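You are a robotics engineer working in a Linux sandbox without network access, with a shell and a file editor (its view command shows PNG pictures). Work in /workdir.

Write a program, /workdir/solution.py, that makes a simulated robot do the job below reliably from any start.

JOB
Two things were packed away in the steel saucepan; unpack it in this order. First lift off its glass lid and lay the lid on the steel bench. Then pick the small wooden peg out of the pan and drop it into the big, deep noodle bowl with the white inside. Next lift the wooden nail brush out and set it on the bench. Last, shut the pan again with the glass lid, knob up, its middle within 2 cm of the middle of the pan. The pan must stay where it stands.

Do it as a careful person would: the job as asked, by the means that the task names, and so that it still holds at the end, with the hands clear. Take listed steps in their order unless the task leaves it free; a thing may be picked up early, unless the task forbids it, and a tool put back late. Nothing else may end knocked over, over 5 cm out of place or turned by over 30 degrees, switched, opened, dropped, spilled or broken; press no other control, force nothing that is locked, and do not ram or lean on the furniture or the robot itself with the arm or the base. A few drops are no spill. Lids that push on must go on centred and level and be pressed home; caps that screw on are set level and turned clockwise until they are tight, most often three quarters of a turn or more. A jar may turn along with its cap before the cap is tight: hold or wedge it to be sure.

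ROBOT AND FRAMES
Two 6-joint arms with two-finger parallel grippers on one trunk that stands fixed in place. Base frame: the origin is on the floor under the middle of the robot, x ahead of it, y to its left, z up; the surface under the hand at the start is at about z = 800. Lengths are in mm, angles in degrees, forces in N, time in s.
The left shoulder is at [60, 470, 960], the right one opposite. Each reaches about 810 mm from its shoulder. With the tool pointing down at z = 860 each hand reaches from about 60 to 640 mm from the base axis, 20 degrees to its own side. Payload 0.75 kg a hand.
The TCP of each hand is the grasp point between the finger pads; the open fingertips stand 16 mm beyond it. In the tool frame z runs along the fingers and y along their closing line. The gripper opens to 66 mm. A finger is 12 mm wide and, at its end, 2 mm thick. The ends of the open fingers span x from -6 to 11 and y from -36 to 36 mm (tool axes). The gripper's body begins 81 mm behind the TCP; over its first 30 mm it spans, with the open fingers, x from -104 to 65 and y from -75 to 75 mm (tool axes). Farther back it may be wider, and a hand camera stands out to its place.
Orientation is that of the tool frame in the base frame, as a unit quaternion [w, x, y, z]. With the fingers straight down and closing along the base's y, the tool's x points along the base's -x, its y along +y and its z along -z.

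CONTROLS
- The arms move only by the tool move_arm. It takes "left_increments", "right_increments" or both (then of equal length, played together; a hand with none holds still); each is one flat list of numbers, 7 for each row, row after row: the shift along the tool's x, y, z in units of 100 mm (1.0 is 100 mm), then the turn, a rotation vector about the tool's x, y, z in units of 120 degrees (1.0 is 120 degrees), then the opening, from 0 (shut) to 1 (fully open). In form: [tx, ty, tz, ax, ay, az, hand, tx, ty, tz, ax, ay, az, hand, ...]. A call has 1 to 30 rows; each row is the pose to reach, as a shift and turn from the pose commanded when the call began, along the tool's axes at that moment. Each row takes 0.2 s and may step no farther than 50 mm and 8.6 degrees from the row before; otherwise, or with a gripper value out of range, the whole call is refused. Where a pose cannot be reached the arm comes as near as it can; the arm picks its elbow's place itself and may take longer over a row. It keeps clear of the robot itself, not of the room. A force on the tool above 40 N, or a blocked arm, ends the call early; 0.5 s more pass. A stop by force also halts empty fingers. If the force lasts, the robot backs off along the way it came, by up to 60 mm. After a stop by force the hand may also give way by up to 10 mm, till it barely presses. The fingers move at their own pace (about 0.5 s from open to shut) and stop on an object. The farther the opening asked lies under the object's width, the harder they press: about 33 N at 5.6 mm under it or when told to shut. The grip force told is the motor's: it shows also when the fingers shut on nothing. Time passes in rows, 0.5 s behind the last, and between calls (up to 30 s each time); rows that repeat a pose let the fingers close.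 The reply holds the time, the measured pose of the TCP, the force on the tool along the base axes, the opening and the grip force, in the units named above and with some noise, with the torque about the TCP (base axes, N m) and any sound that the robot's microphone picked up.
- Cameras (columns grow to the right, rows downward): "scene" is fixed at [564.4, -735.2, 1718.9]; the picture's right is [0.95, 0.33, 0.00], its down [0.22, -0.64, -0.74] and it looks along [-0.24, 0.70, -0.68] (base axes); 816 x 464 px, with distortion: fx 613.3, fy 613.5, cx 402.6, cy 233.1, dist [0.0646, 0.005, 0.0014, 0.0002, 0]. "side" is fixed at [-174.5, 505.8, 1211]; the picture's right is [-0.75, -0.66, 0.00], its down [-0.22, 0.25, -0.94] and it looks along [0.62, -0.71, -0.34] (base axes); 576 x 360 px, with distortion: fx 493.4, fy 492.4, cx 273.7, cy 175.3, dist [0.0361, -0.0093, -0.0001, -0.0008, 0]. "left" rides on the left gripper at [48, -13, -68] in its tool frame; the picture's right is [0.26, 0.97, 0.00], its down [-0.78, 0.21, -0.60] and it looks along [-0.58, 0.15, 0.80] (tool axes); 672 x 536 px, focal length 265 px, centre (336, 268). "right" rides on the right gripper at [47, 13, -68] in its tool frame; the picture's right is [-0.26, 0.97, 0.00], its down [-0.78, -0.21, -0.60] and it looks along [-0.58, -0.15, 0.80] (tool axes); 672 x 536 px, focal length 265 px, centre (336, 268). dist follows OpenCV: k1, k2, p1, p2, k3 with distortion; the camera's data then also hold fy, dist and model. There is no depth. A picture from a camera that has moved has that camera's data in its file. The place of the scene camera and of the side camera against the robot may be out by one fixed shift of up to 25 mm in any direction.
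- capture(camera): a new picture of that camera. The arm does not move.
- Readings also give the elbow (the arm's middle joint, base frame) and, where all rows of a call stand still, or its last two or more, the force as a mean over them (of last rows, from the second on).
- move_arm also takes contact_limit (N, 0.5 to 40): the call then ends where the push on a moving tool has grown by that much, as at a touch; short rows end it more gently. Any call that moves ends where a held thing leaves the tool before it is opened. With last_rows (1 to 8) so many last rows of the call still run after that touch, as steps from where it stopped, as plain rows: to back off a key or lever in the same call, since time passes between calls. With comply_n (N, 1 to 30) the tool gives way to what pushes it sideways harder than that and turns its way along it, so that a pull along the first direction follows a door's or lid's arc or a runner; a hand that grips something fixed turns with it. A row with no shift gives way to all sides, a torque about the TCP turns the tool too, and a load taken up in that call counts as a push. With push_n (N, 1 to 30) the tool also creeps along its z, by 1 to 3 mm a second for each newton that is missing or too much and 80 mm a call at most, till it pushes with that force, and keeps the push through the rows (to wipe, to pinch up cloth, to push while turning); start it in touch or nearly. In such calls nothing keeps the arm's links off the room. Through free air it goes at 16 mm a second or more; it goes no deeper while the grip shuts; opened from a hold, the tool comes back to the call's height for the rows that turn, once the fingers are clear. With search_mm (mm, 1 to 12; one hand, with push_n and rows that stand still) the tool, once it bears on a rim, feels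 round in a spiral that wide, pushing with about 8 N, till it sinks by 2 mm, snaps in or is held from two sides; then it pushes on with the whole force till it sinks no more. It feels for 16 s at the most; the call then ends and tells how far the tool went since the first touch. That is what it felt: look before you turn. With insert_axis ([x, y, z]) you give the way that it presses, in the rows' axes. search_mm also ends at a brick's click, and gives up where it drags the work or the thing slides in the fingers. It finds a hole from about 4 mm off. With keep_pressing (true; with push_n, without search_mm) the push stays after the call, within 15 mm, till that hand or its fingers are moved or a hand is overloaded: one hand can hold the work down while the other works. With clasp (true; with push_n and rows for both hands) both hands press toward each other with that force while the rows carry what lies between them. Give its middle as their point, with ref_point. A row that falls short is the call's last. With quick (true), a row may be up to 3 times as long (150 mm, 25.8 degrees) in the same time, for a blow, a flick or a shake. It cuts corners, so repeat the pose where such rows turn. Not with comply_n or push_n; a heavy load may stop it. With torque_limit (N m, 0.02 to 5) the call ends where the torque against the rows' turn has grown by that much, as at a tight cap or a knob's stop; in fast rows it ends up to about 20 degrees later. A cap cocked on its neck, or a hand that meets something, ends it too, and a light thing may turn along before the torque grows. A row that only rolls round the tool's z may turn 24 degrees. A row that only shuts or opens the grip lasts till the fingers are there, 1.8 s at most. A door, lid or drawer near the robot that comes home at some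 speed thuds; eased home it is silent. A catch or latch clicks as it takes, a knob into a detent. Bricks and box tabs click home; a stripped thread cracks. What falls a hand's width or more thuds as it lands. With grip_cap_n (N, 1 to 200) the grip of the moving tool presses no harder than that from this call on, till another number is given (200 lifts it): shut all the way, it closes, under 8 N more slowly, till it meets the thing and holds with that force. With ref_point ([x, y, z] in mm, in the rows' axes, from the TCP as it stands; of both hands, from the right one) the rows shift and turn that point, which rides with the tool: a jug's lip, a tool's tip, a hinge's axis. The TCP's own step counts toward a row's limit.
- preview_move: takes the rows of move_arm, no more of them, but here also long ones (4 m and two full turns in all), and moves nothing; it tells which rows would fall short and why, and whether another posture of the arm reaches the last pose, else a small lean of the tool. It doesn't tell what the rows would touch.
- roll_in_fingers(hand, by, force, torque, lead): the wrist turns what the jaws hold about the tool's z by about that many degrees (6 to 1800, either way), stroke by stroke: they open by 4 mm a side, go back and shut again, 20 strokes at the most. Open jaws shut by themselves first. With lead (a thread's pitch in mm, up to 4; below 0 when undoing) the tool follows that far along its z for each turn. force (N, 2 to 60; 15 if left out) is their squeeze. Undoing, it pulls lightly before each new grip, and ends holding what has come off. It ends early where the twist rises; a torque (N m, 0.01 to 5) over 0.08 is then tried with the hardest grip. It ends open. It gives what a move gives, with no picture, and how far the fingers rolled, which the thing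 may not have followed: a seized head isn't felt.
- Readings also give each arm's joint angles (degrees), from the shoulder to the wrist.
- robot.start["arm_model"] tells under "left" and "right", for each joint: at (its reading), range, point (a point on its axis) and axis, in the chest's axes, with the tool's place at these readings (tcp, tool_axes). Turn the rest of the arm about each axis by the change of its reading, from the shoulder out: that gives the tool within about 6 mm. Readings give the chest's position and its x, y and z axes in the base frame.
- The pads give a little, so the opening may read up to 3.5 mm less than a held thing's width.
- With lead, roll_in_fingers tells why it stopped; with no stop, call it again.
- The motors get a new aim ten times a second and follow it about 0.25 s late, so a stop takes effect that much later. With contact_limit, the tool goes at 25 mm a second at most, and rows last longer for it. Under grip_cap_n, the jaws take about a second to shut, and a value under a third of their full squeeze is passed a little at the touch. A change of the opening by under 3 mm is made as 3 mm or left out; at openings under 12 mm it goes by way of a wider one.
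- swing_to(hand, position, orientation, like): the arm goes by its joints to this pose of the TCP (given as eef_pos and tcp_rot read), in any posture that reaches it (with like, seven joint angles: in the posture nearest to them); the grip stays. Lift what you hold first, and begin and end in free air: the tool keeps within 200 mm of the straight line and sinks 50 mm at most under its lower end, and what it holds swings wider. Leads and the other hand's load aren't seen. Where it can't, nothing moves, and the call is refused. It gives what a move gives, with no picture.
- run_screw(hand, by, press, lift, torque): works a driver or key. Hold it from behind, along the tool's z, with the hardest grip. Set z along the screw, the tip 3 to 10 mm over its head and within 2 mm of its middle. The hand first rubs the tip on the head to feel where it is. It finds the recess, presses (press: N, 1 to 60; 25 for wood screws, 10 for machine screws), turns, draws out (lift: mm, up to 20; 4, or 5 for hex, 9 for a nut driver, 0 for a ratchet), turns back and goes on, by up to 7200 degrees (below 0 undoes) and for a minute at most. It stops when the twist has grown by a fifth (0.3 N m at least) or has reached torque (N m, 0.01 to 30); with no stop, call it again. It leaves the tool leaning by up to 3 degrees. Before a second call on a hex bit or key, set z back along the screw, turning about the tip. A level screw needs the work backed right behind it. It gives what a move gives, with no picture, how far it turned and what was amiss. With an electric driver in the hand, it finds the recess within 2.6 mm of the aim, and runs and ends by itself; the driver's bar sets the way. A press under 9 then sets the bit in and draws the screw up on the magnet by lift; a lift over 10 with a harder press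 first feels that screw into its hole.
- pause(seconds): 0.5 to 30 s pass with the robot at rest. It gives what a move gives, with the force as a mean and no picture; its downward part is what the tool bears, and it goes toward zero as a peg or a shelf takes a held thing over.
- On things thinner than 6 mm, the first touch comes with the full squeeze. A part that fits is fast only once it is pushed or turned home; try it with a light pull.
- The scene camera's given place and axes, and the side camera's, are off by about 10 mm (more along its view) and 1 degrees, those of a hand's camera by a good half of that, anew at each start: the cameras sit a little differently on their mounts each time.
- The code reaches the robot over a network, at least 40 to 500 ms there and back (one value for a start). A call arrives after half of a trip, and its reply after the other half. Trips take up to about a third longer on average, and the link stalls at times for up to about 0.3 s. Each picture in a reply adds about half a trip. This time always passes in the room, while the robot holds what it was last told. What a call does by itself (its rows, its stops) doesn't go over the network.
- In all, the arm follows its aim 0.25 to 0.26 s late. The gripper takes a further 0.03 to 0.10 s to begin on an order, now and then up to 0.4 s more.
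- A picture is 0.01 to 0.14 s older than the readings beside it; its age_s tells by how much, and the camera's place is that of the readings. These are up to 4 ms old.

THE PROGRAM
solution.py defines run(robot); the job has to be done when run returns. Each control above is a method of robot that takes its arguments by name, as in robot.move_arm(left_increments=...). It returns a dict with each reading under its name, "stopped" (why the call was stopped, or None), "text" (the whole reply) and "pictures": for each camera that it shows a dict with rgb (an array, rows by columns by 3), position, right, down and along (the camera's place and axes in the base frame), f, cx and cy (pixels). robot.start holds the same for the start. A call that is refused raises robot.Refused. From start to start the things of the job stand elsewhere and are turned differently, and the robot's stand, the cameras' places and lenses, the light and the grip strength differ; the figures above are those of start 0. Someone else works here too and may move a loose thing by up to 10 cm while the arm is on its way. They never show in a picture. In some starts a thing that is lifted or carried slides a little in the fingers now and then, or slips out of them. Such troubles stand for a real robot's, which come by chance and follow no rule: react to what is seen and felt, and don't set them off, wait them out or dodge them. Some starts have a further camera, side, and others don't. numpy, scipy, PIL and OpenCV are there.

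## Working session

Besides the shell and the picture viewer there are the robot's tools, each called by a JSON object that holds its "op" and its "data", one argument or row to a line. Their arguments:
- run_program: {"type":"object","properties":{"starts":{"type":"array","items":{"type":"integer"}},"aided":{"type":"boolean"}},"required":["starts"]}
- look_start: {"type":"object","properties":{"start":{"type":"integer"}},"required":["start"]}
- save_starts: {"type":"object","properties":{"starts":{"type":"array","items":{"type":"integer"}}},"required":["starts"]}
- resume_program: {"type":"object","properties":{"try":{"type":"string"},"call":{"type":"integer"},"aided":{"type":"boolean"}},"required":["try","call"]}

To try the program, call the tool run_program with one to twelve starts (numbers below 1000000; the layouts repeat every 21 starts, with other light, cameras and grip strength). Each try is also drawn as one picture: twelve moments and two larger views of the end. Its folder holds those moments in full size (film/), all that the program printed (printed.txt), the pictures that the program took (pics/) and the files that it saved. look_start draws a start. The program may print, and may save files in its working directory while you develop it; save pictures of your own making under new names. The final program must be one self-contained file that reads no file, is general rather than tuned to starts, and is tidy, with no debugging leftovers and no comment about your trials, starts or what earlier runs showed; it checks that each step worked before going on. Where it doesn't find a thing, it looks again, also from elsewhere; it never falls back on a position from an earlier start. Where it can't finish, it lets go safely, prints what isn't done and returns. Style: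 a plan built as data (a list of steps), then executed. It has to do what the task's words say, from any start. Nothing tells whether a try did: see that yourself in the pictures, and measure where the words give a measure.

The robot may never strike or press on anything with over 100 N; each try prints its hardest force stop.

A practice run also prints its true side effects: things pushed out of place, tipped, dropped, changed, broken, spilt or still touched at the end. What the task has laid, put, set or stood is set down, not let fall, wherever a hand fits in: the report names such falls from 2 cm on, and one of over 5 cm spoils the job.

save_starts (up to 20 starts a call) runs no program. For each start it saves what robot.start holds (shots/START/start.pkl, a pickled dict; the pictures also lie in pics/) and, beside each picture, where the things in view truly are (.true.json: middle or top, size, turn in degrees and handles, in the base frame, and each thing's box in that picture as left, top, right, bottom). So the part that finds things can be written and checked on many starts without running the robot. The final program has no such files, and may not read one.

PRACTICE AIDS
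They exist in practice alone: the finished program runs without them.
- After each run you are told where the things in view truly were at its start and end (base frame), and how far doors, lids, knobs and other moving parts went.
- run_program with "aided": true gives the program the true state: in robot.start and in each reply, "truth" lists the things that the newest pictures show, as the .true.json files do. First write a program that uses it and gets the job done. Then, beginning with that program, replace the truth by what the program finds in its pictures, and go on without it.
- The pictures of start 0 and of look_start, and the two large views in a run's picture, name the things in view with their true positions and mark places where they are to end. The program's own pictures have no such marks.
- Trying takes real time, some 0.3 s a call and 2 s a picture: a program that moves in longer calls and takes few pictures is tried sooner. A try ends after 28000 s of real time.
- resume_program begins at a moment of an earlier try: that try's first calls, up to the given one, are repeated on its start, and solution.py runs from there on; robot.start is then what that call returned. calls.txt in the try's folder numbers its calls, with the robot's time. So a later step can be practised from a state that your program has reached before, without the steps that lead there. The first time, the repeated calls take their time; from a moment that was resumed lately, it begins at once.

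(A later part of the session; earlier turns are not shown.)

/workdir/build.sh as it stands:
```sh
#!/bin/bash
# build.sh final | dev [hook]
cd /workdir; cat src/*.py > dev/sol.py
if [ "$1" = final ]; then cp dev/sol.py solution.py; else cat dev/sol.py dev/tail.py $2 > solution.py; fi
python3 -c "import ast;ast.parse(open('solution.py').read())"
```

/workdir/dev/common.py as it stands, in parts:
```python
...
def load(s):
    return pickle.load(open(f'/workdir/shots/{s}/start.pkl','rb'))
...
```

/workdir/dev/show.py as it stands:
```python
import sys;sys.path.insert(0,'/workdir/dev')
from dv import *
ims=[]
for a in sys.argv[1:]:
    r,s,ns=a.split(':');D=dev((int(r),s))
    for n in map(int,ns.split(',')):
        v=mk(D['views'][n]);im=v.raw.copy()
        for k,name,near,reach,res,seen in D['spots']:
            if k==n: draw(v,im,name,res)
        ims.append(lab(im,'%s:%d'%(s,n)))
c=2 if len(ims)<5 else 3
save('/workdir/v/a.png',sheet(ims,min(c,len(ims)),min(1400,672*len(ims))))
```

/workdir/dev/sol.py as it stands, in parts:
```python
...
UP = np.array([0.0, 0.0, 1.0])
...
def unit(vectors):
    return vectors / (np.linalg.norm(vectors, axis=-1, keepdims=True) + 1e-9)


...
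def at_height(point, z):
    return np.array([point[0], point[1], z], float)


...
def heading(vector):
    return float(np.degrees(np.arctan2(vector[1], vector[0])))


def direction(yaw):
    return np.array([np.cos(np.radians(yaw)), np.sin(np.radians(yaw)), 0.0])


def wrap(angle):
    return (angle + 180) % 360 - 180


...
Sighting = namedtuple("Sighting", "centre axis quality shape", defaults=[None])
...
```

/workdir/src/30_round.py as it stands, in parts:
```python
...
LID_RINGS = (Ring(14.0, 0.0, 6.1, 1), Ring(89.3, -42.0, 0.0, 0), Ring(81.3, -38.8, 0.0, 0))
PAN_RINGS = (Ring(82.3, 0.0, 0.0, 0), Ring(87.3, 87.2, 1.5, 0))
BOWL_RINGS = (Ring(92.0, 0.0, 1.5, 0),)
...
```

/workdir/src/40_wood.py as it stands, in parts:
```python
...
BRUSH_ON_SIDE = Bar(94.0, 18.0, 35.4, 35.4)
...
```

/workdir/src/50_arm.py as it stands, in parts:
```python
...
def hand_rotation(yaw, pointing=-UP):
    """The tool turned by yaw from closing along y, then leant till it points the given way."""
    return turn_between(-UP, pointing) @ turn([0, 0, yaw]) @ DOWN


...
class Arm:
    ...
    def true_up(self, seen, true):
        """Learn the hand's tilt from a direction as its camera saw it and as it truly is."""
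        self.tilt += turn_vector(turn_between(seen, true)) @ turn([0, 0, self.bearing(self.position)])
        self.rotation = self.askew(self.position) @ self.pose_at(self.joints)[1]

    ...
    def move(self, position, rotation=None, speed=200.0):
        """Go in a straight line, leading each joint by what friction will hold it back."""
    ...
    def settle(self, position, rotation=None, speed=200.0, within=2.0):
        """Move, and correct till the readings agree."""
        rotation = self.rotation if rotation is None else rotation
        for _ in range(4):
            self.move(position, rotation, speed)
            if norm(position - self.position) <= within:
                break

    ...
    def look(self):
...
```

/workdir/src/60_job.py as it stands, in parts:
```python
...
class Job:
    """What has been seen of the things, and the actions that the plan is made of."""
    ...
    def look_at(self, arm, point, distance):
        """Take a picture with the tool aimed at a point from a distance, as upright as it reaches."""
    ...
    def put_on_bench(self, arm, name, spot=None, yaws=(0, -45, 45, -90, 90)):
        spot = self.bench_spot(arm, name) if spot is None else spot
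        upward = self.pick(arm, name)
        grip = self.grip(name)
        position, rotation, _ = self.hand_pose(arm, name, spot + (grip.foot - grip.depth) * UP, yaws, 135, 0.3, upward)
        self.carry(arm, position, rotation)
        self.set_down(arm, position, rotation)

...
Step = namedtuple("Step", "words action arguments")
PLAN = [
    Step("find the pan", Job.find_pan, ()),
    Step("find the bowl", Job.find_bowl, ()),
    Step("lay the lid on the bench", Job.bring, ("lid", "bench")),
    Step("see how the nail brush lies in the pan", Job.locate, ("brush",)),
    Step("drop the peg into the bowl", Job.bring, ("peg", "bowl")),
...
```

{"op": "run_program", "data": {
  "starts": [4,5,9,10,11,12],
  "aided": true
}}

```text
start 4: the program ran to its end; ended at 408 s after 230 calls; force stops 0; side effects: none; picture: runs/011_start4/film.png
truly, at the start (base frame, mm): saucepan lid middle [323.0, 150.0, 920.0], turned 0.0 degrees; steel bench top [420.0, -50.0, 800.0], turned -90.0 degrees; bag peg middle [300.0, 154.0, 813.0], turned -90.0 degrees; noodle bowl middle [323.0, -146.0, 842.0], turned -156.0 degrees; nail brush middle [351.0, 150.0, 828.0], turned -90.0 degrees; saucepan middle [409.0, 150.0, 858.0], turned 0.0 degrees; bag peg's sprung half middle [305.0, 146.0, 813.0], turned to -0.0 degrees (shut 0.0, open 15.0); teapot lid middle [570.0, -58.0, 903.0], turned 80.0 degrees; tumbler middle [550.0, 150.0, 846.0], turned -90.0 degrees; handleless tea cup middle [535.0, 65.0, 839.0], turned -90.0 degrees; mug middle [550.0, 275.0, 847.0], turned -70.0 degrees; teapot middle [570.0, -60.0, 847.0], turned 80.0 degrees; toaster browning dial middle [647.0, 160.0, 838.0], turned to 100.0 degrees (shut 0.0, open 250.0); toaster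 cancel button middle [650.0, 220.0, 838.0], slid to -0.0 (shut 0.0, open 2.0)
truly, at the end (base frame, mm): saucepan lid middle [323.0, 149.0, 920.0], turned -4.0 degrees; steel bench top [420.0, -50.0, 800.0], turned -90.0 degrees; bag peg middle [325.0, -141.0, 820.0], turned -158.0 degrees; noodle bowl middle [323.0, -146.0, 842.0], turned -156.0 degrees; nail brush middle [346.0, 683.0, 817.0], turned 53.0 degrees; saucepan middle [409.0, 150.0, 858.0], turned 0.0 degrees; slice of bread middle [379.0, -580.0, 813.0]; bread plate middle [380.0, -580.0, 808.0], turned -90.0 degrees; mug middle [550.0, 275.0, 847.0], turned -70.0 degrees; bag peg's sprung half middle [319.0, -149.0, 820.0], turned to -0.0 degrees (shut 0.0, open 15.0); microwave door middle [628.0, -654.0, 941.0], turned to 0.0 degrees (shut 0.0, open 100.0); mug middle [610.0, 390.0, 847.0], turned -120.0 degrees
truly, parts that move: bag peg's sprung half turns from 0 (shut) to 15 (open) degrees: -0 at the start, -0 to -0 on the way, -0 at the end; toaster browning dial turns from 0 (shut) to 250 (open) degrees: 100 at the start, 100 to 100 on the way, 100 at the end; toaster cancel button slides from 0 (shut) to 2 (open) mm: -0 at the start, -0 to -0 on the way, -0 at the end; microwave door turns from 0 (shut) to 100 (open) degrees: 0 at the start, 0 to 0 on the way, 0 at the end; rice cooker heat dial turns from 210 (shut) to 0 (open) degrees: 210 at the start, 210 to 210 on the way, 210 at the end; kettle switch turns from 0 (shut) to 14 (open) degrees: 0 at the start, 0 to 0 on the way, 0 at the end
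Trying again: stopped in row 8 (left hand): the held thing left the tool; the commanded pose is now the measured one
Trying again: stopped in row 15 (left hand): the held thing left the tool; the commanded pose is now the measured one

start 5: the program ran to its end; ended at 291 s after 176 calls; force stops 0; side effects: none; picture: runs/011_start5/film.png
truly, at the start (base frame, mm): saucepan lid middle [323.0, 200.0, 920.0], turned 0.0 degrees; steel bench top [420.0, 0.0, 800.0], turned -90.0 degrees; bag peg middle [300.0, 204.0, 813.0], turned -90.0 degrees; noodle bowl middle [349.0, -45.0, 842.0], turned -104.0 degrees; nail brush middle [351.0, 200.0, 828.0], turned -90.0 degrees; saucepan middle [409.0, 200.0, 858.0], turned 0.0 degrees; teapot lid middle [570.0, -8.0, 903.0], turned 80.0 degrees; bag peg's sprung half middle [305.0, 196.0, 813.0], turned to -0.0 degrees (shut 0.0, open 15.0); teapot middle [570.0, -10.0, 847.0], turned 80.0 degrees; handleless tea cup middle [535.0, 115.0, 839.0], turned -90.0 degrees; mug middle [550.0, 325.0, 847.0], turned -70.0 degrees; tumbler middle [550.0, 200.0, 846.0], turned -90.0 degrees
truly, at the end (base frame, mm): saucepan lid middle [323.0, 199.0, 920.0], turned -6.0 degrees; steel bench top [420.0, 0.0, 800.0], turned -90.0 degrees; bag peg middle [353.0, -47.0, 819.0], turned -149.0 degrees; noodle bowl middle [349.0, -45.0, 842.0], turned -103.0 degrees; nail brush middle [344.0, 737.0, 817.0], turned 48.0 degrees; saucepan middle [409.0, 200.0, 858.0], turned 0.0 degrees; slice of bread middle [379.0, -530.0, 813.0]; bread plate middle [380.0, -530.0, 808.0], turned -90.0 degrees; mug middle [550.0, 325.0, 847.0], turned -70.0 degrees; microwave door middle [628.0, -604.0, 941.0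], turned to 0.0 degrees (shut 0.0, open 100.0); dish cloth middle [392.0, -772.0, 801.0], its own corners [[265.0, -642.0, 802.0], [261.0, -889.0, 801.0], [510.0, -896.0, 801.0], [515.0, -649.0, 802.0]], 100% lying open; mug middle [610.0, 440.0, 847.0], turned -120.0 degrees
truly, parts that move: bag peg's sprung half turns from 0 (shut) to 15 (open) degrees: -0 at the start, -0 to -0 on the way, -0 at the end; microwave door turns from 0 (shut) to 100 (open) degrees: 0 at the start, 0 to 0 on the way, 0 at the end; toaster browning dial turns from 0 (shut) to 250 (open) degrees: 100 at the start, 100 to 100 on the way, 100 at the end; toaster cancel button slides from 0 (shut) to 2 (open) mm: -0 at the start, -0 to -0 on the way, -0 at the end; rice cooker heat dial turns from 210 (shut) to 0 (open) degrees: 210 at the start, 210 to 210 on the way, 210 at the end; kettle switch turns from 0 (shut) to 14 (open) degrees: 0 at the start, 0 to 0 on the way, 0 at the end

start 9: the program ran to its end; ended at 407 s after 234 calls; force stops 0; side effects: nail brush tipped; nail brush was dropped, not set down; nail brush was let fall 11 cm into its place; picture: runs/011_start9/film.png
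truly, at the start (base frame, mm): saucepan lid middle [323.0, 150.0, 920.0], turned 0.0 degrees; steel bench top [420.0, -50.0, 800.0], turned -90.0 degrees; bag peg middle [300.0, 154.0, 813.0], turned -90.0 degrees; noodle bowl middle [350.0, -212.0, 842.0], turned 92.0 degrees; nail brush middle [351.0, 150.0, 828.0], turned -90.0 degrees; saucepan middle [409.0, 150.0, 858.0], turned 0.0 degrees; bag peg's sprung half middle [305.0, 146.0, 813.0], turned to -0.0 degrees (shut 0.0, open 15.0); mug middle [550.0, 275.0, 847.0], turned -70.0 degrees; tumbler middle [550.0, 150.0, 846.0], turned -90.0 degrees; teapot lid middle [570.0, -58.0, 903.0], turned 80.0 degrees; handleless tea cup middle [535.0, 65.0, 839.0], turned -90.0 degrees; teapot middle [570.0, -60.0, 847.0], turned 80.0 degrees; toaster cancel button middle [650.0, 220.0, 838.0], slid to -0.0 (shut 0.0, open 2.0); mug middle [610.0, 390.0, 847.0], turned -120.0 degrees; toaster browning dial middle [647.0, 160.0, 838.0], turned to 100.0 degrees (shut 0.0, open 250.0); toaster lever middle [756.0, 190.0, 926.0], slid to -0.0 (shut 0.0, open 76.0)
truly, at the end (base frame, mm): saucepan lid middle [364.0, 424.0, 829.0], turned 1.0 degrees; steel bench top [420.0, -50.0, 800.0], turned -90.0 degrees; bag peg middle [355.0, -212.0, 819.0], turned 131.0 degrees; noodle bowl middle [350.0, -212.0, 842.0], turned 92.0 degrees; nail brush middle [326.0, 265.0, 818.0], turned -8.0 degrees; saucepan middle [409.0, 150.0, 858.0], turned 0.0 degrees; slice of bread middle [379.0, -580.0, 813.0]; bread plate middle [380.0, -580.0, 808.0], turned -90.0 degrees; bag peg's sprung half middle [346.0, -209.0, 818.0], turned to -0.0 degrees (shut 0.0, open 15.0); mug middle [550.0, 275.0, 847.0], turned -70.0 degrees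; mug middle [610.0, 390.0, 847.0], turned -120.0 degrees
truly, parts that move: bag peg's sprung half turns from 0 (shut) to 15 (open) degrees: -0 at the start, -0 to -0 on the way, -0 at the end; toaster cancel button slides from 0 (shut) to 2 (open) mm: -0 at the start, -0 to -0 on the way, -0 at the end; toaster browning dial turns from 0 (shut) to 250 (open) degrees: 100 at the start, 100 to 100 on the way, 100 at the end; toaster lever slides from 0 (shut) to 76 (open) mm: -0 at the start, -0 to -0 on the way, -0 at the end; microwave door turns from 0 (shut) to 100 (open) degrees: 0 at the start, 0 to 0 on the way, 0 at the end; rice cooker heat dial turns from 210 (shut) to 0 (open) degrees: 210 at the start, 210 to 210 on the way, 210 at the end; kitchen scale tare button slides from 0 (shut) to 2 (open) mm: -0 at the start, -0 to -0 on the way, -0 at the end; kettle switch turns from 0 (shut) to 14 (open) degrees: 0 at the start, 0 to 0 on the way, 0 at the end
Trying again: stopped in row 14 (left hand): the held thing left the tool; the commanded pose is now the measured one
Trying again: the brush is no longer where it was
Trying again: the brush is no longer where it was
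Trying again: the brush is no longer where it was
Trying again: the brush is no longer where it was
Trying again: the brush is no longer where it was
Trying again: the brush is no longer where it was
Trying again: the brush is no longer where it was
Stopped: the brush could not be brought to the bench
Not done: set the nail brush on the bench; shut the pan with the lid

start 10: the program ran to its end; ended at 415 s after 228 calls; force stops 0; side effects: none; picture: runs/011_start10/film.png
truly, at the start (base frame, mm): saucepan lid middle [323.0, 150.0, 920.0], turned 0.0 degrees; steel bench top [420.0, -50.0, 800.0], turned -90.0 degrees; bag peg middle [300.0, 154.0, 813.0], turned -90.0 degrees; noodle bowl middle [313.0, -244.0, 842.0], turned -10.0 degrees; nail brush middle [351.0, 150.0, 828.0], turned -90.0 degrees; saucepan middle [409.0, 150.0, 858.0], turned 0.0 degrees; bag peg's sprung half middle [305.0, 146.0, 813.0], turned to -0.0 degrees (shut 0.0, open 15.0); teapot lid middle [570.0, -58.0, 903.0], turned 80.0 degrees; tumbler middle [550.0, 150.0, 846.0], turned -90.0 degrees; handleless tea cup middle [535.0, 65.0, 839.0], turned -90.0 degrees; mug middle [550.0, 275.0, 847.0], turned -70.0 degrees; teapot middle [570.0, -60.0, 847.0], turned 80.0 degrees; toaster browning dial middle [647.0, 160.0, 838.0], turned to 100.0 degrees (shut 0.0, open 250.0); toaster cancel button middle [650.0, 220.0, 838.0], slid to -0.0 (shut 0.0, open 2.0)
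truly, at the end (base frame, mm): saucepan lid middle [323.0, 149.0, 920.0], turned 0.0 degrees; steel bench top [420.0, -50.0, 800.0], turned -90.0 degrees; bag peg middle [314.0, -249.0, 821.0], turned 132.0 degrees; noodle bowl middle [313.0, -244.0, 842.0], turned -10.0 degrees; nail brush middle [344.0, 581.0, 817.0], turned 8.0 degrees; saucepan middle [409.0, 150.0, 858.0], turned 0.0 degrees; slice of bread middle [379.0, -580.0, 813.0]; bread plate middle [380.0, -580.0, 808.0], turned -90.0 degrees; bag peg's sprung half middle [304.0, -246.0, 821.0], turned to -0.0 degrees (shut 0.0, open 15.0); mug middle [550.0, 275.0, 847.0], turned -70.0 degrees; microwave door middle [628.0, -654.0, 941.0], turned to 0.0 degrees (shut 0.0, open 100.0); mug middle [610.0, 390.0, 847.0], turned -120.0 degrees
truly, parts that move: bag peg's sprung half turns from 0 (shut) to 15 (open) degrees: -0 at the start, -0 to -0 on the way, -0 at the end; toaster browning dial turns from 0 (shut) to 250 (open) degrees: 100 at the start, 100 to 100 on the way, 100 at the end; toaster cancel button slides from 0 (shut) to 2 (open) mm: -0 at the start, -0 to -0 on the way, -0 at the end; microwave door turns from 0 (shut) to 100 (open) degrees: 0 at the start, 0 to 0 on the way, 0 at the end; rice cooker heat dial turns from 210 (shut) to 0 (open) degrees: 210 at the start, 210 to 210 on the way, 210 at the end; kitchen scale tare button slides from 0 (shut) to 2 (open) mm: -0 at the start, -0 to -0 on the way, -0 at the end; toaster lever slides from 0 (shut) to 76 (open) mm: -0 at the start, -0 to -0 on the way, -0 at the end

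start 11: the program ran to its end; ended at 1230 s after 800 calls; force stops 0; side effects: none; picture: runs/011_start11/film.png
truly, at the start (base frame, mm): saucepan lid middle [373.0, 200.0, 920.0], turned 0.0 degrees; steel bench top [470.0, 0.0, 800.0], turned -90.0 degrees; bag peg middle [350.0, 204.0, 813.0], turned -90.0 degrees; noodle bowl middle [368.0, -145.0, 842.0], turned 11.0 degrees; nail brush middle [401.0, 200.0, 828.0], turned -90.0 degrees; saucepan middle [459.0, 200.0, 858.0], turned 0.0 degrees; bag peg's sprung half middle [355.0, 196.0, 813.0], turned to -0.0 degrees (shut 0.0, open 15.0); mug middle [600.0, 325.0, 847.0], turned -70.0 degrees; tumbler middle [600.0, 200.0, 846.0], turned -90.0 degrees; teapot lid middle [620.0, -8.0, 903.0], turned 80.0 degrees; handleless tea cup middle [585.0, 115.0, 839.0], turned -90.0 degrees; teapot middle [620.0, -10.0, 847.0], turned 80.0 degrees; mug middle [660.0, 440.0, 847.0], turned -120.0 degrees; toaster cancel button middle [700.0, 270.0, 838.0], slid to -0.0 (shut 0.0, open 2.0); toaster browning dial middle [697.0, 210.0, 838.0], turned to 100.0 degrees (shut 0.0, open 250.0)
truly, at the end (base frame, mm): saucepan lid middle [434.0, 475.0, 829.0], turned 8.0 degrees; steel bench top [470.0, 0.0, 800.0], turned -90.0 degrees; bag peg middle [357.0, -153.0, 825.0], turned 14.0 degrees; noodle bowl middle [368.0, -145.0, 842.0], turned 11.0 degrees; nail brush middle [390.0, 644.0, 817.0], turned 45.0 degrees; saucepan middle [458.0, 200.0, 858.0], turned 0.0 degrees; slice of bread middle [429.0, -530.0, 813.0]; bread plate middle [430.0, -530.0, 808.0], turned -90.0 degrees; bag peg's sprung half middle [365.0, -156.0, 821.0], turned to -0.0 degrees (shut 0.0, open 15.0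)
truly, parts that move: bag peg's sprung half turns from 0 (shut) to 15 (open) degrees: -0 at the start, -0 to -0 on the way, -0 at the end; toaster cancel button slides from 0 (shut) to 2 (open) mm: -0 at the start, -0 to -0 on the way, -0 at the end; toaster browning dial turns from 0 (shut) to 250 (open) degrees: 100 at the start, 100 to 100 on the way, 100 at the end; rice cooker heat dial turns from 210 (shut) to 0 (open) degrees: 210 at the start, 210 to 210 on the way, 210 at the end; kitchen scale tare button slides from 0 (shut) to 2 (open) mm: -0 at the start, -0 to -0 on the way, -0 at the end; kettle switch turns from 0 (shut) to 14 (open) degrees: 0 at the start, 0 to 0 on the way, 0 at the end
Trying again: the lid and the pan are not seen one over the other
Trying again: the lid and the pan are not seen one over the other
Trying again: the lid and the pan are not seen one over the other
Trying again: the lid and the pan are not seen one over the other
Trying again: the lid and the pan are not seen one over the other
Trying again: the lid and the pan are not seen one over the other
Trying again: the lid and the pan are not seen one over the other
Trying again: the lid and the pan are not seen one over the other
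Stopped: the lid could not be brought to the pan
Not done: shut the pan with the lid

start 12: the program ran to its end; ended at 371 s after 232 calls; force stops 0; side effects: none; picture: runs/011_start12/film.png
truly, at the start (base frame, mm): saucepan lid middle [323.0, 150.0, 920.0], turned 0.0 degrees; steel bench top [420.0, -50.0, 800.0], turned -90.0 degrees; bag peg middle [300.0, 154.0, 813.0], turned -90.0 degrees; noodle bowl middle [369.0, -184.0, 842.0], turned -91.0 degrees; nail brush middle [351.0, 150.0, 828.0], turned -90.0 degrees; saucepan middle [409.0, 150.0, 858.0], turned 0.0 degrees; bag peg's sprung half middle [305.0, 146.0, 813.0], turned to -0.0 degrees (shut 0.0, open 15.0); teapot lid middle [570.0, -58.0, 903.0], turned 80.0 degrees; handleless tea cup middle [535.0, 65.0, 839.0], turned -90.0 degrees; teapot middle [570.0, -60.0, 847.0], turned 80.0 degrees; mug middle [550.0, 275.0, 847.0], turned -70.0 degrees; tumbler middle [550.0, 150.0, 846.0], turned -90.0 degrees
truly, at the end (base frame, mm): saucepan lid middle [323.0, 151.0, 920.0], turned 1.0 degrees; steel bench top [420.0, -50.0, 800.0], turned -90.0 degrees; bag peg middle [377.0, -186.0, 820.0], turned 133.0 degrees; noodle bowl middle [369.0, -184.0, 842.0], turned -91.0 degrees; nail brush middle [343.0, 676.0, 817.0], turned 46.0 degrees; saucepan middle [409.0, 150.0, 858.0], turned 0.0 degrees; slice of bread middle [379.0, -580.0, 813.0]; bread plate middle [380.0, -580.0, 808.0], turned -90.0 degrees; bag peg's sprung half middle [368.0, -183.0, 819.0], turned to -0.0 degrees (shut 0.0, open 15.0); mug middle [550.0, 275.0, 847.0], turned -70.0 degrees; mug middle [610.0, 390.0, 847.0], turned -120.0 degrees
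truly, parts that move: bag peg's sprung half turns from 0 (shut) to 15 (open) degrees: -0 at the start, -0 to -0 on the way, -0 at the end; microwave door turns from 0 (shut) to 100 (open) degrees: 0 at the start, 0 to 0 on the way, 0 at the end; toaster browning dial turns from 0 (shut) to 250 (open) degrees: 100 at the start, 100 to 100 on the way, 100 at the end; toaster cancel button slides from 0 (shut) to 2 (open) mm: -0 at the start, -0 to -0 on the way, -0 at the end; rice cooker heat dial turns from 210 (shut) to 0 (open) degrees: 210 at the start, 210 to 210 on the way, 210 at the end; kitchen scale tare button slides from 0 (shut) to 2 (open) mm: -0 at the start, -0 to -0 on the way, -0 at the end; top bench unit drawer slides from 0 (shut) to 605 (open) mm: 0 at the start, 0 to 0 on the way, 0 at the end; kettle switch turns from 0 (shut) to 14 (open) degrees: 0 at the start, 0 to 0 on the way, 0 at the end
```

```bash
cd /workdir && grep -h "tilt" runs/011*/trace.txt | tr '\n' ' '; echo; grep " fit " runs/011_start11/trace.txt | sed -n 1,7p | cut -c1-120; grep -B4 -A14 -m1 "left the tool" runs/011_start9/trace.txt | cut -c1-170; echo; grep -B3 -A5 '!!.*left the tool' runs/011_start4/trace.txt | cut -c1-170;python3 dev/ev.py '011*' | cut -c1-150 | head -50
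```

```text
  tilt left [-6.48  2.51 -1.01]   tilt right [-0.8   0.37  0.01]   tilt left [ 3.2  -2.93  0.62]   tilt right [ 2.97 -3.08  0.56]   tilt left [-1.7  -1.21 -0.4 ]   tilt right [0.67 1.93 0.11]   tilt left [-5.33  0.49 -0.97]   tilt right [-2.78  1.35 -0.28]   tilt left [-3.06 -0.97 -0.42]   tilt right [0.84 0.12 0.4 ]   tilt left [0.83 1.06 0.15]   tilt right [ 1.1  -0.79  0.01] 
    v4 fit 1 [377.7 201.7 811.3] [-0.07  0.02  1.  ] q0.97
    v10 fit 1 [377.5 202.6 811.6] [-0.06  0.02  1.  ] q0.94
    v31 fit 3 [369.8 207.9 981.8] [-0.08 -0.    1.  ] q0.88
    v31 fit 1 [376.9 204.4 811. ] [-0.06  0.02  1.  ] q0.58
    v36 fit 3 [369.3 205.5 977.5] [-0.08 -0.01  1.  ] q0.83
    v36 fit 1 [377.1 203.9 810.1] [-0.06  0.02  1.  ] q0.62
    v37 fit 3 [369.6 207.2 966.5] [-0.06  0.03  1.  ] q0.80
  touch False [344.7 143.8 841.4]
  gap 0 -> 35.3 [344.7 143.9 841.2] yaw -85 lean 9 F [-2.2  0.8  6.8]
      mv l 298s [345. 144. 956.] miss [ 1.   0.9 -5.8] yaw -85 lean 8 F [-0.4 -0.7 -9.4] gap 35.0
   !! 301.8 heard: thud
   !! 301.8 stopped in row 14 (left hand): the held thing left the tool; the commanded pose is now the measured one
Trying again: stopped in row 14 (left hand): the held thing left the tool; the commanded pose is now the measured one
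  gap 0 -> 0.0 [340.7 393.  954.1] yaw -24 lean 6 F [-2.9  1.8 -1.8]
  gap 52.0 -> 51.5 [340.7 392.9 954.2] yaw -24 lean 6 F [-2.8  2.  -2.1]
      mv l 306s [341. 393. 999.] miss [ 0.1  0.4 -2.1] yaw -24 lean 5 F [  0.5  -0.1 -10.5] gap 51.5
      mv l 308s [ 340.  393. 1128.] miss [-0.6  0.8  0.7] yaw 0 lean 0 F [-10.9   3.9 -11.3] gap 65.5
  308s v30 spot brush eye [ 296.  383. 1191.] [331.2 256.9 833.6] [-1.    0.08  0.  ] q0.75 err [ 5.2 -8.1 -1.4]
  v30 place_of bench
      mv l 311s [ 324.  434. 1130.] miss [ 0.8 -1.3  0. ] yaw -0 lean 0 F [11.3 -3.   6.7] gap 65.5
  v31 bench_spot [333.92 664.22 800.  ]
      mv l 314s [344. 329. 950.] miss [-0.6  2.4  0.7] yaw -4 lean 28 F [2.2 1.2 6.9] gap 51.5
  314s v32 spot brush eye [ 305.  353. 1013.] [329.1 252.7 834.7] [-1.    0.04  0.  ] q0.65 SIDE err [  3.1 -12.3  -0.3]
      mv l 317s [337. 287. 877.] miss [0.9 0.2 0.3] yaw -3 lean 28 F [3.2 1.2 6. ] gap 59.5
  317s v33 spot brush eye [300. 309. 940.] NONE true [326. 265. 835.]
Trying again: the brush is no longer where it was

      nd [ 0.05 -0.11 -2.5 ] [374.6 444.2 858.7] F [ 1.8 -1.5  6.6] gap 65.9
  touch False [374.6 444.2 858.7]
  gap 0 -> 39.5 [374.6 444.4 858.4] yaw 0 lean 0 F [-0.7  0.3  6.6]
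   !! 288.0 stopped in row 8 (left hand): the held thing left the tool; the commanded pose is now the measured one
Trying again: stopped in row 8 (left hand): the held thing left the tool; the commanded pose is now the measured one
  gap 0 -> 0.0 [374.7 444.3 900.3] yaw 0 lean 0 F [-4.7  1.1 -2.2]
  gap 66.0 -> 65.8 [374.8 444.3 900.4] yaw 0 lean 0 F [-4.9  0.4 -1.1]
      mv l 293s [375. 444. 990.] miss [-0.6 -0.2 -2.7] yaw 0 lean 1 F [ 0.8 -0.8 -9. ] gap 65.8
      mv l 295s [ 372.  444. 1067.] miss [ 0.  -0.1 -0.1] yaw -0 lean 1 F [ 1.8 -1.4 -7.1] gap 65.8
--
      nd [-0.54  0.03 -2.5 ] [372.4 447.  855.8] F [ 2.5 -0.5  6.2] gap 65.8
  touch False [372.4 447.  855.8]
  gap 0 -> 38.2 [372.2 447.8 855.2] yaw -0 lean 0 F [ 3.9 -2.2 11.6]
   !! 329.8 stopped in row 15 (left hand): the held thing left the tool; the commanded pose is now the measured one
Trying again: stopped in row 15 (left hand): the held thing left the tool; the commanded pose is now the measured one
  gap 0 -> 0.0 [372.3 447.3 949.4] yaw -0 lean 0 F [-1.  -0.1 -2.3]
  gap 66.0 -> 65.9 [372.2 447.4 949.3] yaw -0 lean 0 F [ 0.7  0.3 -0.2]
      mv l 334s [372. 447. 994.] miss [ 0.5  0.1 -3. ] yaw 0 lean 1 F [ 1.3 -0.1 -8.7] gap 65.9
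      mv l 336s [ 370.  447. 1116.] miss [-2.1 -0.3  2.7] yaw 0 lean 1 F [-12.1   0.5 -10.3] gap 65.9
== 011_start10
 #106 196s peg [ 2 -1 -7] -> [424 -30 805] yaw 146.0 tilt 0 | l z822 [398 -50 826] yaw -131 lean 34 gap 31.6 
 #143 266s peg [ -2  -3 -40] -> [ 314 -249  821] yaw 132.0 tilt 6 | r z875 [ 315 -238  875] yaw 42 lean 1 gap 32.1 
 #184 340s brush [ 2  3 -2] -> [344 581 817] yaw 8.0 tilt 0 | l z830 [345 583 830] yaw 2 lean 5 gap 52.1 
== 011_start11
 #96 170s peg [  0 -37 -49] -> [ 357 -153  825] yaw 14.0 tilt 141 | l z888 [ 364 -104  887] yaw -62 lean 37 gap 32.3 
 #222 379s lid [ 1  0 -9] -> [429 487 829] yaw 2.0 tilt 0 | l z857 [431 486 857] yaw -0 lean 3 gap 66.0 
 #466 737s lid [ 0 -2 -8] -> [430 479 829] yaw 8.0 tilt 0 | l z857 [434 482 857] yaw -0 lean 4 gap 65.9 
 #714 1102s lid [ 1  0 -4] -> [433 476 829] yaw 8.0 tilt 0 | l z857 [435 475 857] yaw -0 lean 3 gap 66.0 
== 011_start12
 #108 172s peg [ 3 -1 -4] -> [338 -12 805] yaw 147.0 tilt 0 | l z818 [330 -14 820] yaw -120 lean 22 gap 31.7 
 #147 236s peg [  0  -1 -46] -> [ 377 -186  820] yaw 133.0 tilt 11 | r z877 [ 371 -177  876] yaw 44 lean 2 gap 32.2 
== 011_start4
 #90 162s peg [  9 -25 -44] -> [ 325 -141  820] yaw -158.0 tilt 8 | l z877 [ 303 -122  873] yaw -69 lean 37 gap 32.3 
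 #158 288s lid [-2  4 -2] -> [368 445 829] yaw -1.0 tilt 0 | l z858 [374 444 900] yaw 1 lean 5 gap 0.0 stopped in row 8 (le
 #183 330s lid [-3 10  0] -> [365 455 829] yaw -4.0 tilt 0 | l z855 [372 447 949] yaw 1 lean 5 gap 0.0 stopped in row 15 (l
 #194 350s lid [45 28  0] -> [410 483 829] yaw -4.0 tilt 0 | l z950 [368 459 898] yaw 1 lean 6 gap 65.9 
== 011_start5
 #89 146s peg [  3  -9 -44] -> [353 -47 819] yaw -149.0 tilt 10 | l z876 [346 -43 875] yaw -61 lean 23 gap 32.1 
== 011_start9
 #106 182s peg [ 2 -3 -4] -> [384 -26 805] yaw 138.0 tilt 0 | l z819 [370 -24 823] yaw -125 lean 26 gap 31.4 
 #142 245s peg [  0   1 -43] -> [ 355 -212  819] yaw 131.0 tilt 10 | r z877 [ 354 -214  875] yaw 41 lean 1 gap 32.3 
 #175 302s brush [ -25  114 -102] -> [326 265 818] yaw -8.0 tilt 90 | l z950 [340 393 954] yaw -24 lean 7 gap 0.0 stopped in row 14 (l
```

```bash
cd /workdir && python3 dev/show.py 11:9:30,32,33 11:11:31
```

```text
(no output)
```

View /workdir/v/a.png

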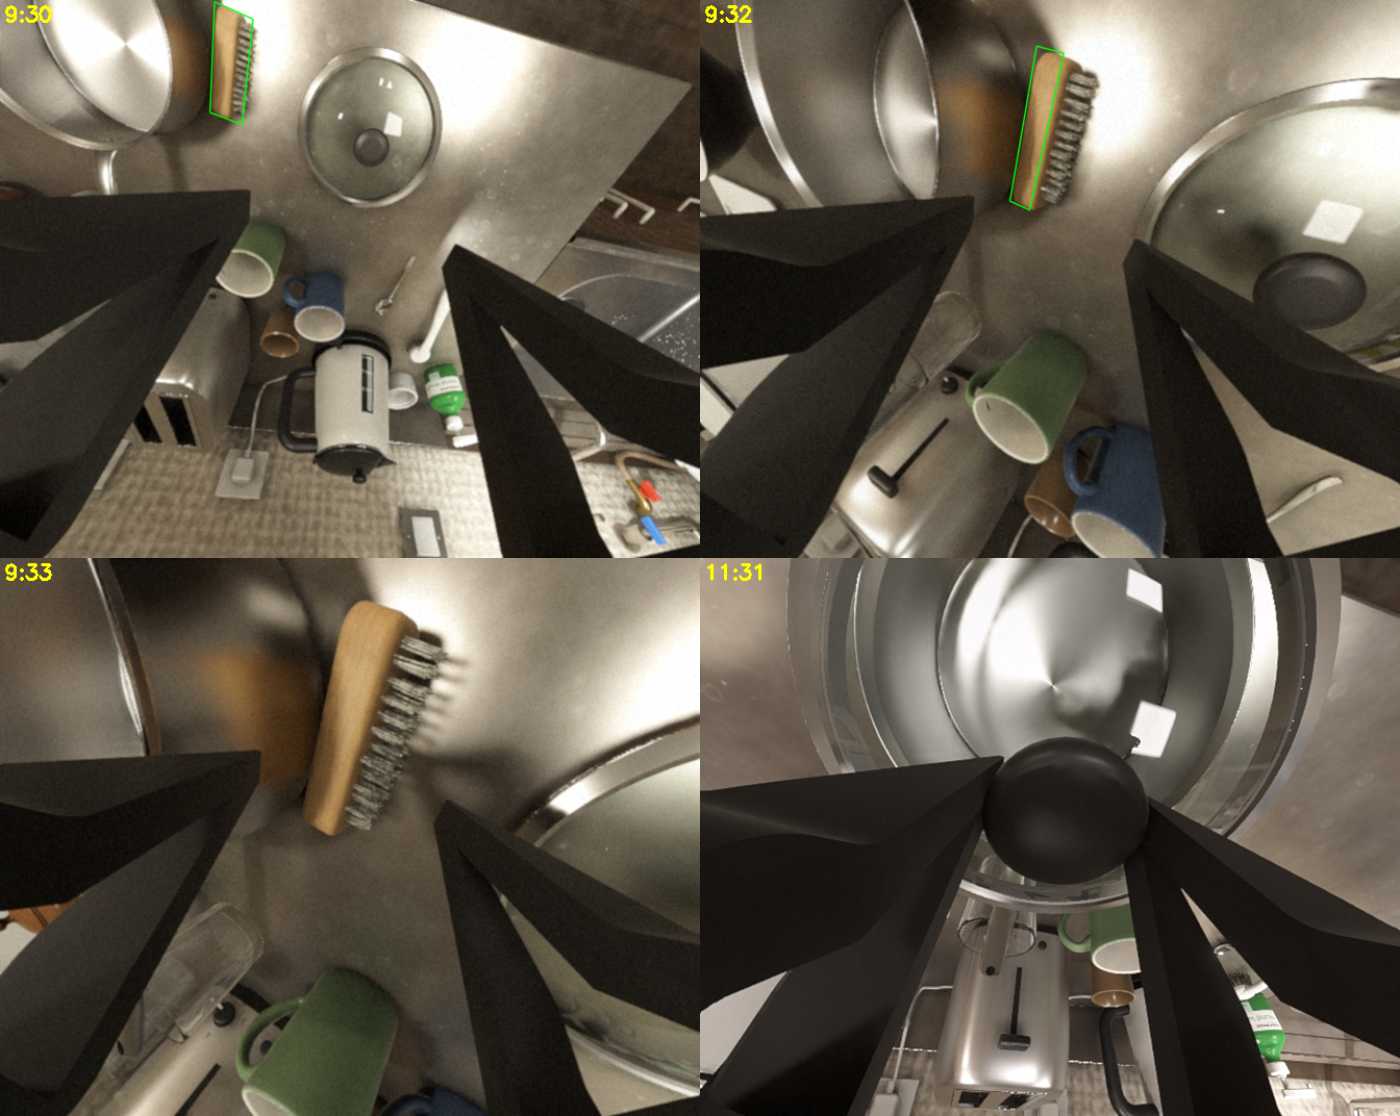

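```bash
cd /workdir && sed -n 173,182p runs/011_start9/calls.txt; cat > dev/h_roll.py <<'E'

def _hook(spy,wrapm):
    def exp(job):
        arm=job.arms[0];arm.tilt=np.array([1.2,1.1,0]);arm.true_up(UP,UP)
        job.seen['pan']=Sighting(np.array([329,150,809.]),unit(np.array([-.058,0,1])),1,PAN_RINGS)
        job.seen['bowl']=Sighting(np.array([350,-212,885.]),UP,1,BOWL_RINGS)
        job.seen['lid']=Sighting(np.array([364,424,853.]),UP,1,LID_RINGS)
        T=lambda:spy.T['nail brush']
        def tb():
            t=T();return Sighting(at_height(t['centre'],835)-[0,3,0],direction(t['yaw']),1,BRUSH_ON_SIDE)
        f=Job.fits;Job.fits=lambda s,v,n,*a:[tb()] if n=='brush' else f(s,v,n,*a)
        job.look_at(arm,np.array([330,270,830.]),170);job.seen['brush']=tb()
        job.put_on_bench(arm,'brush',np.array([380,620,800.]),(-90,))
        for way,h in((1,30),(1,30),(-1,30),(-1,30),(-1,30),(1,30),(1,30)):
            for d in(170,):job.look_at(arm,tb().centre,d)
            b=tb();print('Stopped T',T());n=np.cross(UP,b.axis);n=n*np.sign(n[0])*way
            R=hand_rotation(wrap(2*(heading(b.axis)+45))/2-45);arm.gap_asked=0
            p=at_height(b.centre,800+h-4+16)-32*n
            arm.settle(p+60*UP,R);arm.look();arm.settle(p,R,speed=60,within=1.5)
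            for k in range(1,7):
                arm.move(p+10*k*n,R,speed=30);print('Stopped',k,arm.position.round(),T()['centre'],T()['tilt'],T()['yaw'])
    PLAN[:]=[Step('x',exp,())]
E
./build.sh dev dev/h_roll.py
```

```text
173 293.2 s move_arm
174 297.7 s move_arm
175 301.8 s move_arm
176 303.1 s move_arm
177 304.9 s move_arm
178 306.3 s move_arm
179 308.4 s move_arm
180 308.7 s capture
181 311.2 s move_arm
182 311.4 s capture
```

{"op": "resume_program", "data": {
  "try": "011_start9",
  "call": 180,
  "aided": true
}}

```text
start 9: the program ran to its end; ended at 351 s after 33 calls; force stops 1, the hardest at 40 N; side effects: nail brush tipped; nail brush was dropped, not set down; nail brush was let fall 11 cm into its place; picture: runs/012_start9/film.png
truly, at the start (base frame, mm): saucepan lid middle [323.0, 150.0, 920.0], turned 0.0 degrees; steel bench top [420.0, -50.0, 800.0], turned -90.0 degrees; bag peg middle [300.0, 154.0, 813.0], turned -90.0 degrees; noodle bowl middle [350.0, -212.0, 842.0], turned 92.0 degrees; nail brush middle [351.0, 150.0, 828.0], turned -90.0 degrees; saucepan middle [409.0, 150.0, 858.0], turned 0.0 degrees; bag peg's sprung half middle [305.0, 146.0, 813.0], turned to -0.0 degrees (shut 0.0, open 15.0); mug middle [550.0, 275.0, 847.0], turned -70.0 degrees; tumbler middle [550.0, 150.0, 846.0], turned -90.0 degrees; teapot lid middle [570.0, -58.0, 903.0], turned 80.0 degrees; handleless tea cup middle [535.0, 65.0, 839.0], turned -90.0 degrees; teapot middle [570.0, -60.0, 847.0], turned 80.0 degrees; toaster cancel button middle [650.0, 220.0, 838.0], slid to -0.0 (shut 0.0, open 2.0); mug middle [610.0, 390.0, 847.0], turned -120.0 degrees; toaster browning dial middle [647.0, 160.0, 838.0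], turned to 100.0 degrees (shut 0.0, open 250.0); toaster lever middle [756.0, 190.0, 926.0], slid to -0.0 (shut 0.0, open 76.0)
truly, at the end (base frame, mm): saucepan lid middle [364.0, 424.0, 829.0], turned 1.0 degrees; steel bench top [420.0, -50.0, 800.0], turned -90.0 degrees; bag peg middle [355.0, -212.0, 819.0], turned 131.0 degrees; noodle bowl middle [350.0, -212.0, 842.0], turned 92.0 degrees; nail brush middle [326.0, 265.0, 818.0], turned -8.0 degrees; saucepan middle [409.0, 149.0, 858.0], turned 0.0 degrees; mug middle [550.0, 275.0, 847.0], turned -70.0 degrees; tumbler middle [550.0, 150.0, 846.0], turned -90.0 degrees; handleless tea cup middle [535.0, 65.0, 839.0], turned -90.0 degrees; slice of bread middle [379.0, -580.0, 813.0]; bread plate middle [380.0, -580.0, 808.0], turned -90.0 degrees; mug middle [610.0, 390.0, 847.0], turned -120.0 degrees; toaster cancel button middle [650.0, 220.0, 838.0], slid to -0.0 (shut 0.0, open 2.0); toaster browning dial middle [647.0, 160.0, 838.0], turned to 100.0 degrees (shut 0.0, open 250.0); bag peg's sprung half middle [346.0, -209.0, 818.0], turned to -0.0 degrees (shut 0.0, open 15.0); handleless tea cup middle [705.0, 345.0, 839.0], turned -90.0 degrees
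truly, parts that move: bag peg's sprung half turns from 0 (shut) to 15 (open) degrees: -0 at the start, -0 to -0 on the way, -0 at the end; toaster cancel button slides from 0 (shut) to 2 (open) mm: -0 at the start, -0 to -0 on the way, -0 at the end; toaster browning dial turns from 0 (shut) to 250 (open) degrees: 100 at the start, 100 to 100 on the way, 100 at the end; toaster lever slides from 0 (shut) to 76 (open) mm: -0 at the start, -0 to -0 on the way, -0 at the end; microwave door turns from 0 (shut) to 100 (open) degrees: 0 at the start, 0 to 0 on the way, 0 at the end; rice cooker heat dial turns from 210 (shut) to 0 (open) degrees: 210 at the start, 210 to 210 on the way, 210 at the end; kitchen scale tare button slides from 0 (shut) to 2 (open) mm: -0 at the start, -0 to -0 on the way, -0 at the end; kettle switch turns from 0 (shut) to 14 (open) degrees: 0 at the start, 0 to 0 on the way, 0 at the end
Stopped: stopped in row 2 (left hand): the force on the tool passed its limit at 40 N (the readings are from after the stop); the commanded pose is now the measured one
Not done: x
```

```bash
cd /workdir && cut -c1-130 runs/012_start9/trace.txt | sed -n '1,9p;20,34p'
```

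```text
  tilt left [1.2 1.1 0. ]
      mv l 311s [ 330.  270. 1000.] miss [ 1.9 -0.1 -1.6] yaw 0 lean 1 F [-1.4  2.5  2.4] gap 65.5
      mv l 315s [208. 356. 950.] miss [0.6 0.9 1.2] yaw -8 lean 49 F [ 9.1 -7.6  3.4] gap 59.5
  315s v1 spot brush eye [136. 374. 969.] [326. 262. 835.] [ 0.99 -0.14  0.  ] q1.00 SIDE err [ 0. -3.  0.]
   !! 316.8 left hand out of reach, approached as far as the arm can: row 3 (row 3: the arm can't take that pose from this posture
      mv l 317s [273. 305. 875.] miss [-28.8  23.9  34.3] yaw -8 lean 48 F [-0.1  5.4  7.8] gap 59.5
   !! 317.8 left hand out of reach, approached as far as the arm can: row 1 (row 1: the arm can't take that pose from this posture
      mv l 318s [273. 305. 875.] miss [-28.1  22.8  31.8] yaw -8 lean 48 F [-1.6  8.1  6.4] gap 59.5
   !! 318.8 left hand out of reach, approached as far as the arm can: row 1 (row 1: the arm can't take that pose from this posture
   !! 324.0 left hand out of reach, approached as far as the arm can: row 1 (row 1: the arm can't take that pose from this posture
      mv l 324s [296. 287. 849.] miss [-48.   37.4  51.3] yaw -8 lean 47 F [-5.8 12.3 -0.5] gap 59.5
      mv l 329s [301. 283. 843.] miss [ 5.8 -2.8  3.9] yaw -8 lean 49 F [-6.3  7.2  8.5] gap 59.5
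      nd [ 0.46 -0.2  -2.67] [307.3 279.4 844.3] F [-8.9  4.6  8.6] gap 59.5
      nd [ 0.46 -0.37 -2.67] [308.1 278.6 841.5] F [-7.4  5.   8.8] gap 59.5
      nd [ 0.46 -0.59 -2.67] [308.4 278.3 839.1] F [-6.   4.5  8.9] gap 59.5
      nd [ 0.51 -0.88 -2.67] [308.9 277.7 836.5] F [-5.3  6.9  9.6] gap 59.5
      nd [ 0.94 -1.11 -2.16] [309.2 277.3 834.2] F [-5.7  7.1  8.8] gap 59.5
      nd [ 1.35 -1.34 -1.64] [311.1 275.6 832.6] F [-5.5  7.4 10. ] gap 59.5
      nd [ 1.26 -1.17 -1.83] [312.7 274.4 831.2] F [-7.7  4.8  8.4] gap 59.5
      nd [ 1.17 -1.12 -1.94] [314.3 273.2 830.6] F [-10.4   7.5  13.9] gap 59.4
      nd [ 0.92 -0.96 -2.27] [315.6 272.5 830.5] F [-13.7  12.5  19.6] gap 59.1
   !! 340.5 stopped in row 2 (left hand): the force on the tool passed its limit at 40 N (the readings are from after the stop); t
Stopped: stopped in row 2 (left hand): the force on the tool passed its limit at 40 N (the readings are from after the stop); the 
Not done: x
```

```bash
cd /workdir && python3 - <<'E'
import pickle,numpy as np
s=pickle.load(open('shots/0/start.pkl','rb'));m=s['arm_model']['left']
for k in('at','range','point','axis'): print(k,np.round(m[k],1).tolist())
D=pickle.load(open('runs/012_start9/dev.pkl','rb'))
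for n,k,r in D['log'][4:6]: print(r.get('left_joint angles'),r.get('left_eef_pos'),[l[:330] for l in r['text'].split('\n') if 'reach' in l])
E
```

```text
at [48.9, -3.2, 0.0, 81.3, 0.1, 102.5, 48.9]
range [[-175.0, 175.0], [-104.0, 70.0], [0.0, 0.0], [2.0, 178.0], [-175.0, 175.0], [-105.0, 126.0], [-175.0, 175.0]]
point [[60.0, 470.0, -48.0], [60.0, 470.0, 0.0], [60.0, 470.0, 0.0], [88.1, 437.8, 302.9], [216.7, 290.3, 344.2], [281.1, 216.6, 364.9], [280.3, 217.3, 260.1]]
axis [[0.0, 0.0, -1.0], [0.8, 0.7, 0.0], [0.0, 0.0, 0.0], [0.8, 0.7, 0.0], [-0.6, 0.7, -0.2], [0.8, 0.7, -0.0], [0.0, -0.0, 1.0]]
[35.0, -42.2, 0.0, 169.4, 36.4, 4.9, -7.8] [244.2, 328.9, 909.6] ["left hand out of reach, approached as far as the arm can: row 3 (row 3: the arm can't take that pose from this posture; short by 29.0 mm and 1.0 degrees)"]
[35.4, -40.8, 0.0, 169.5, 43.0, 3.6, -13.8] [244.9, 327.8, 907.1] ["left hand out of reach, approached as far as the arm can: row 1 (row 1: the arm can't take that pose from this posture; short by 23.0 mm and 0.0 degrees)"]
```

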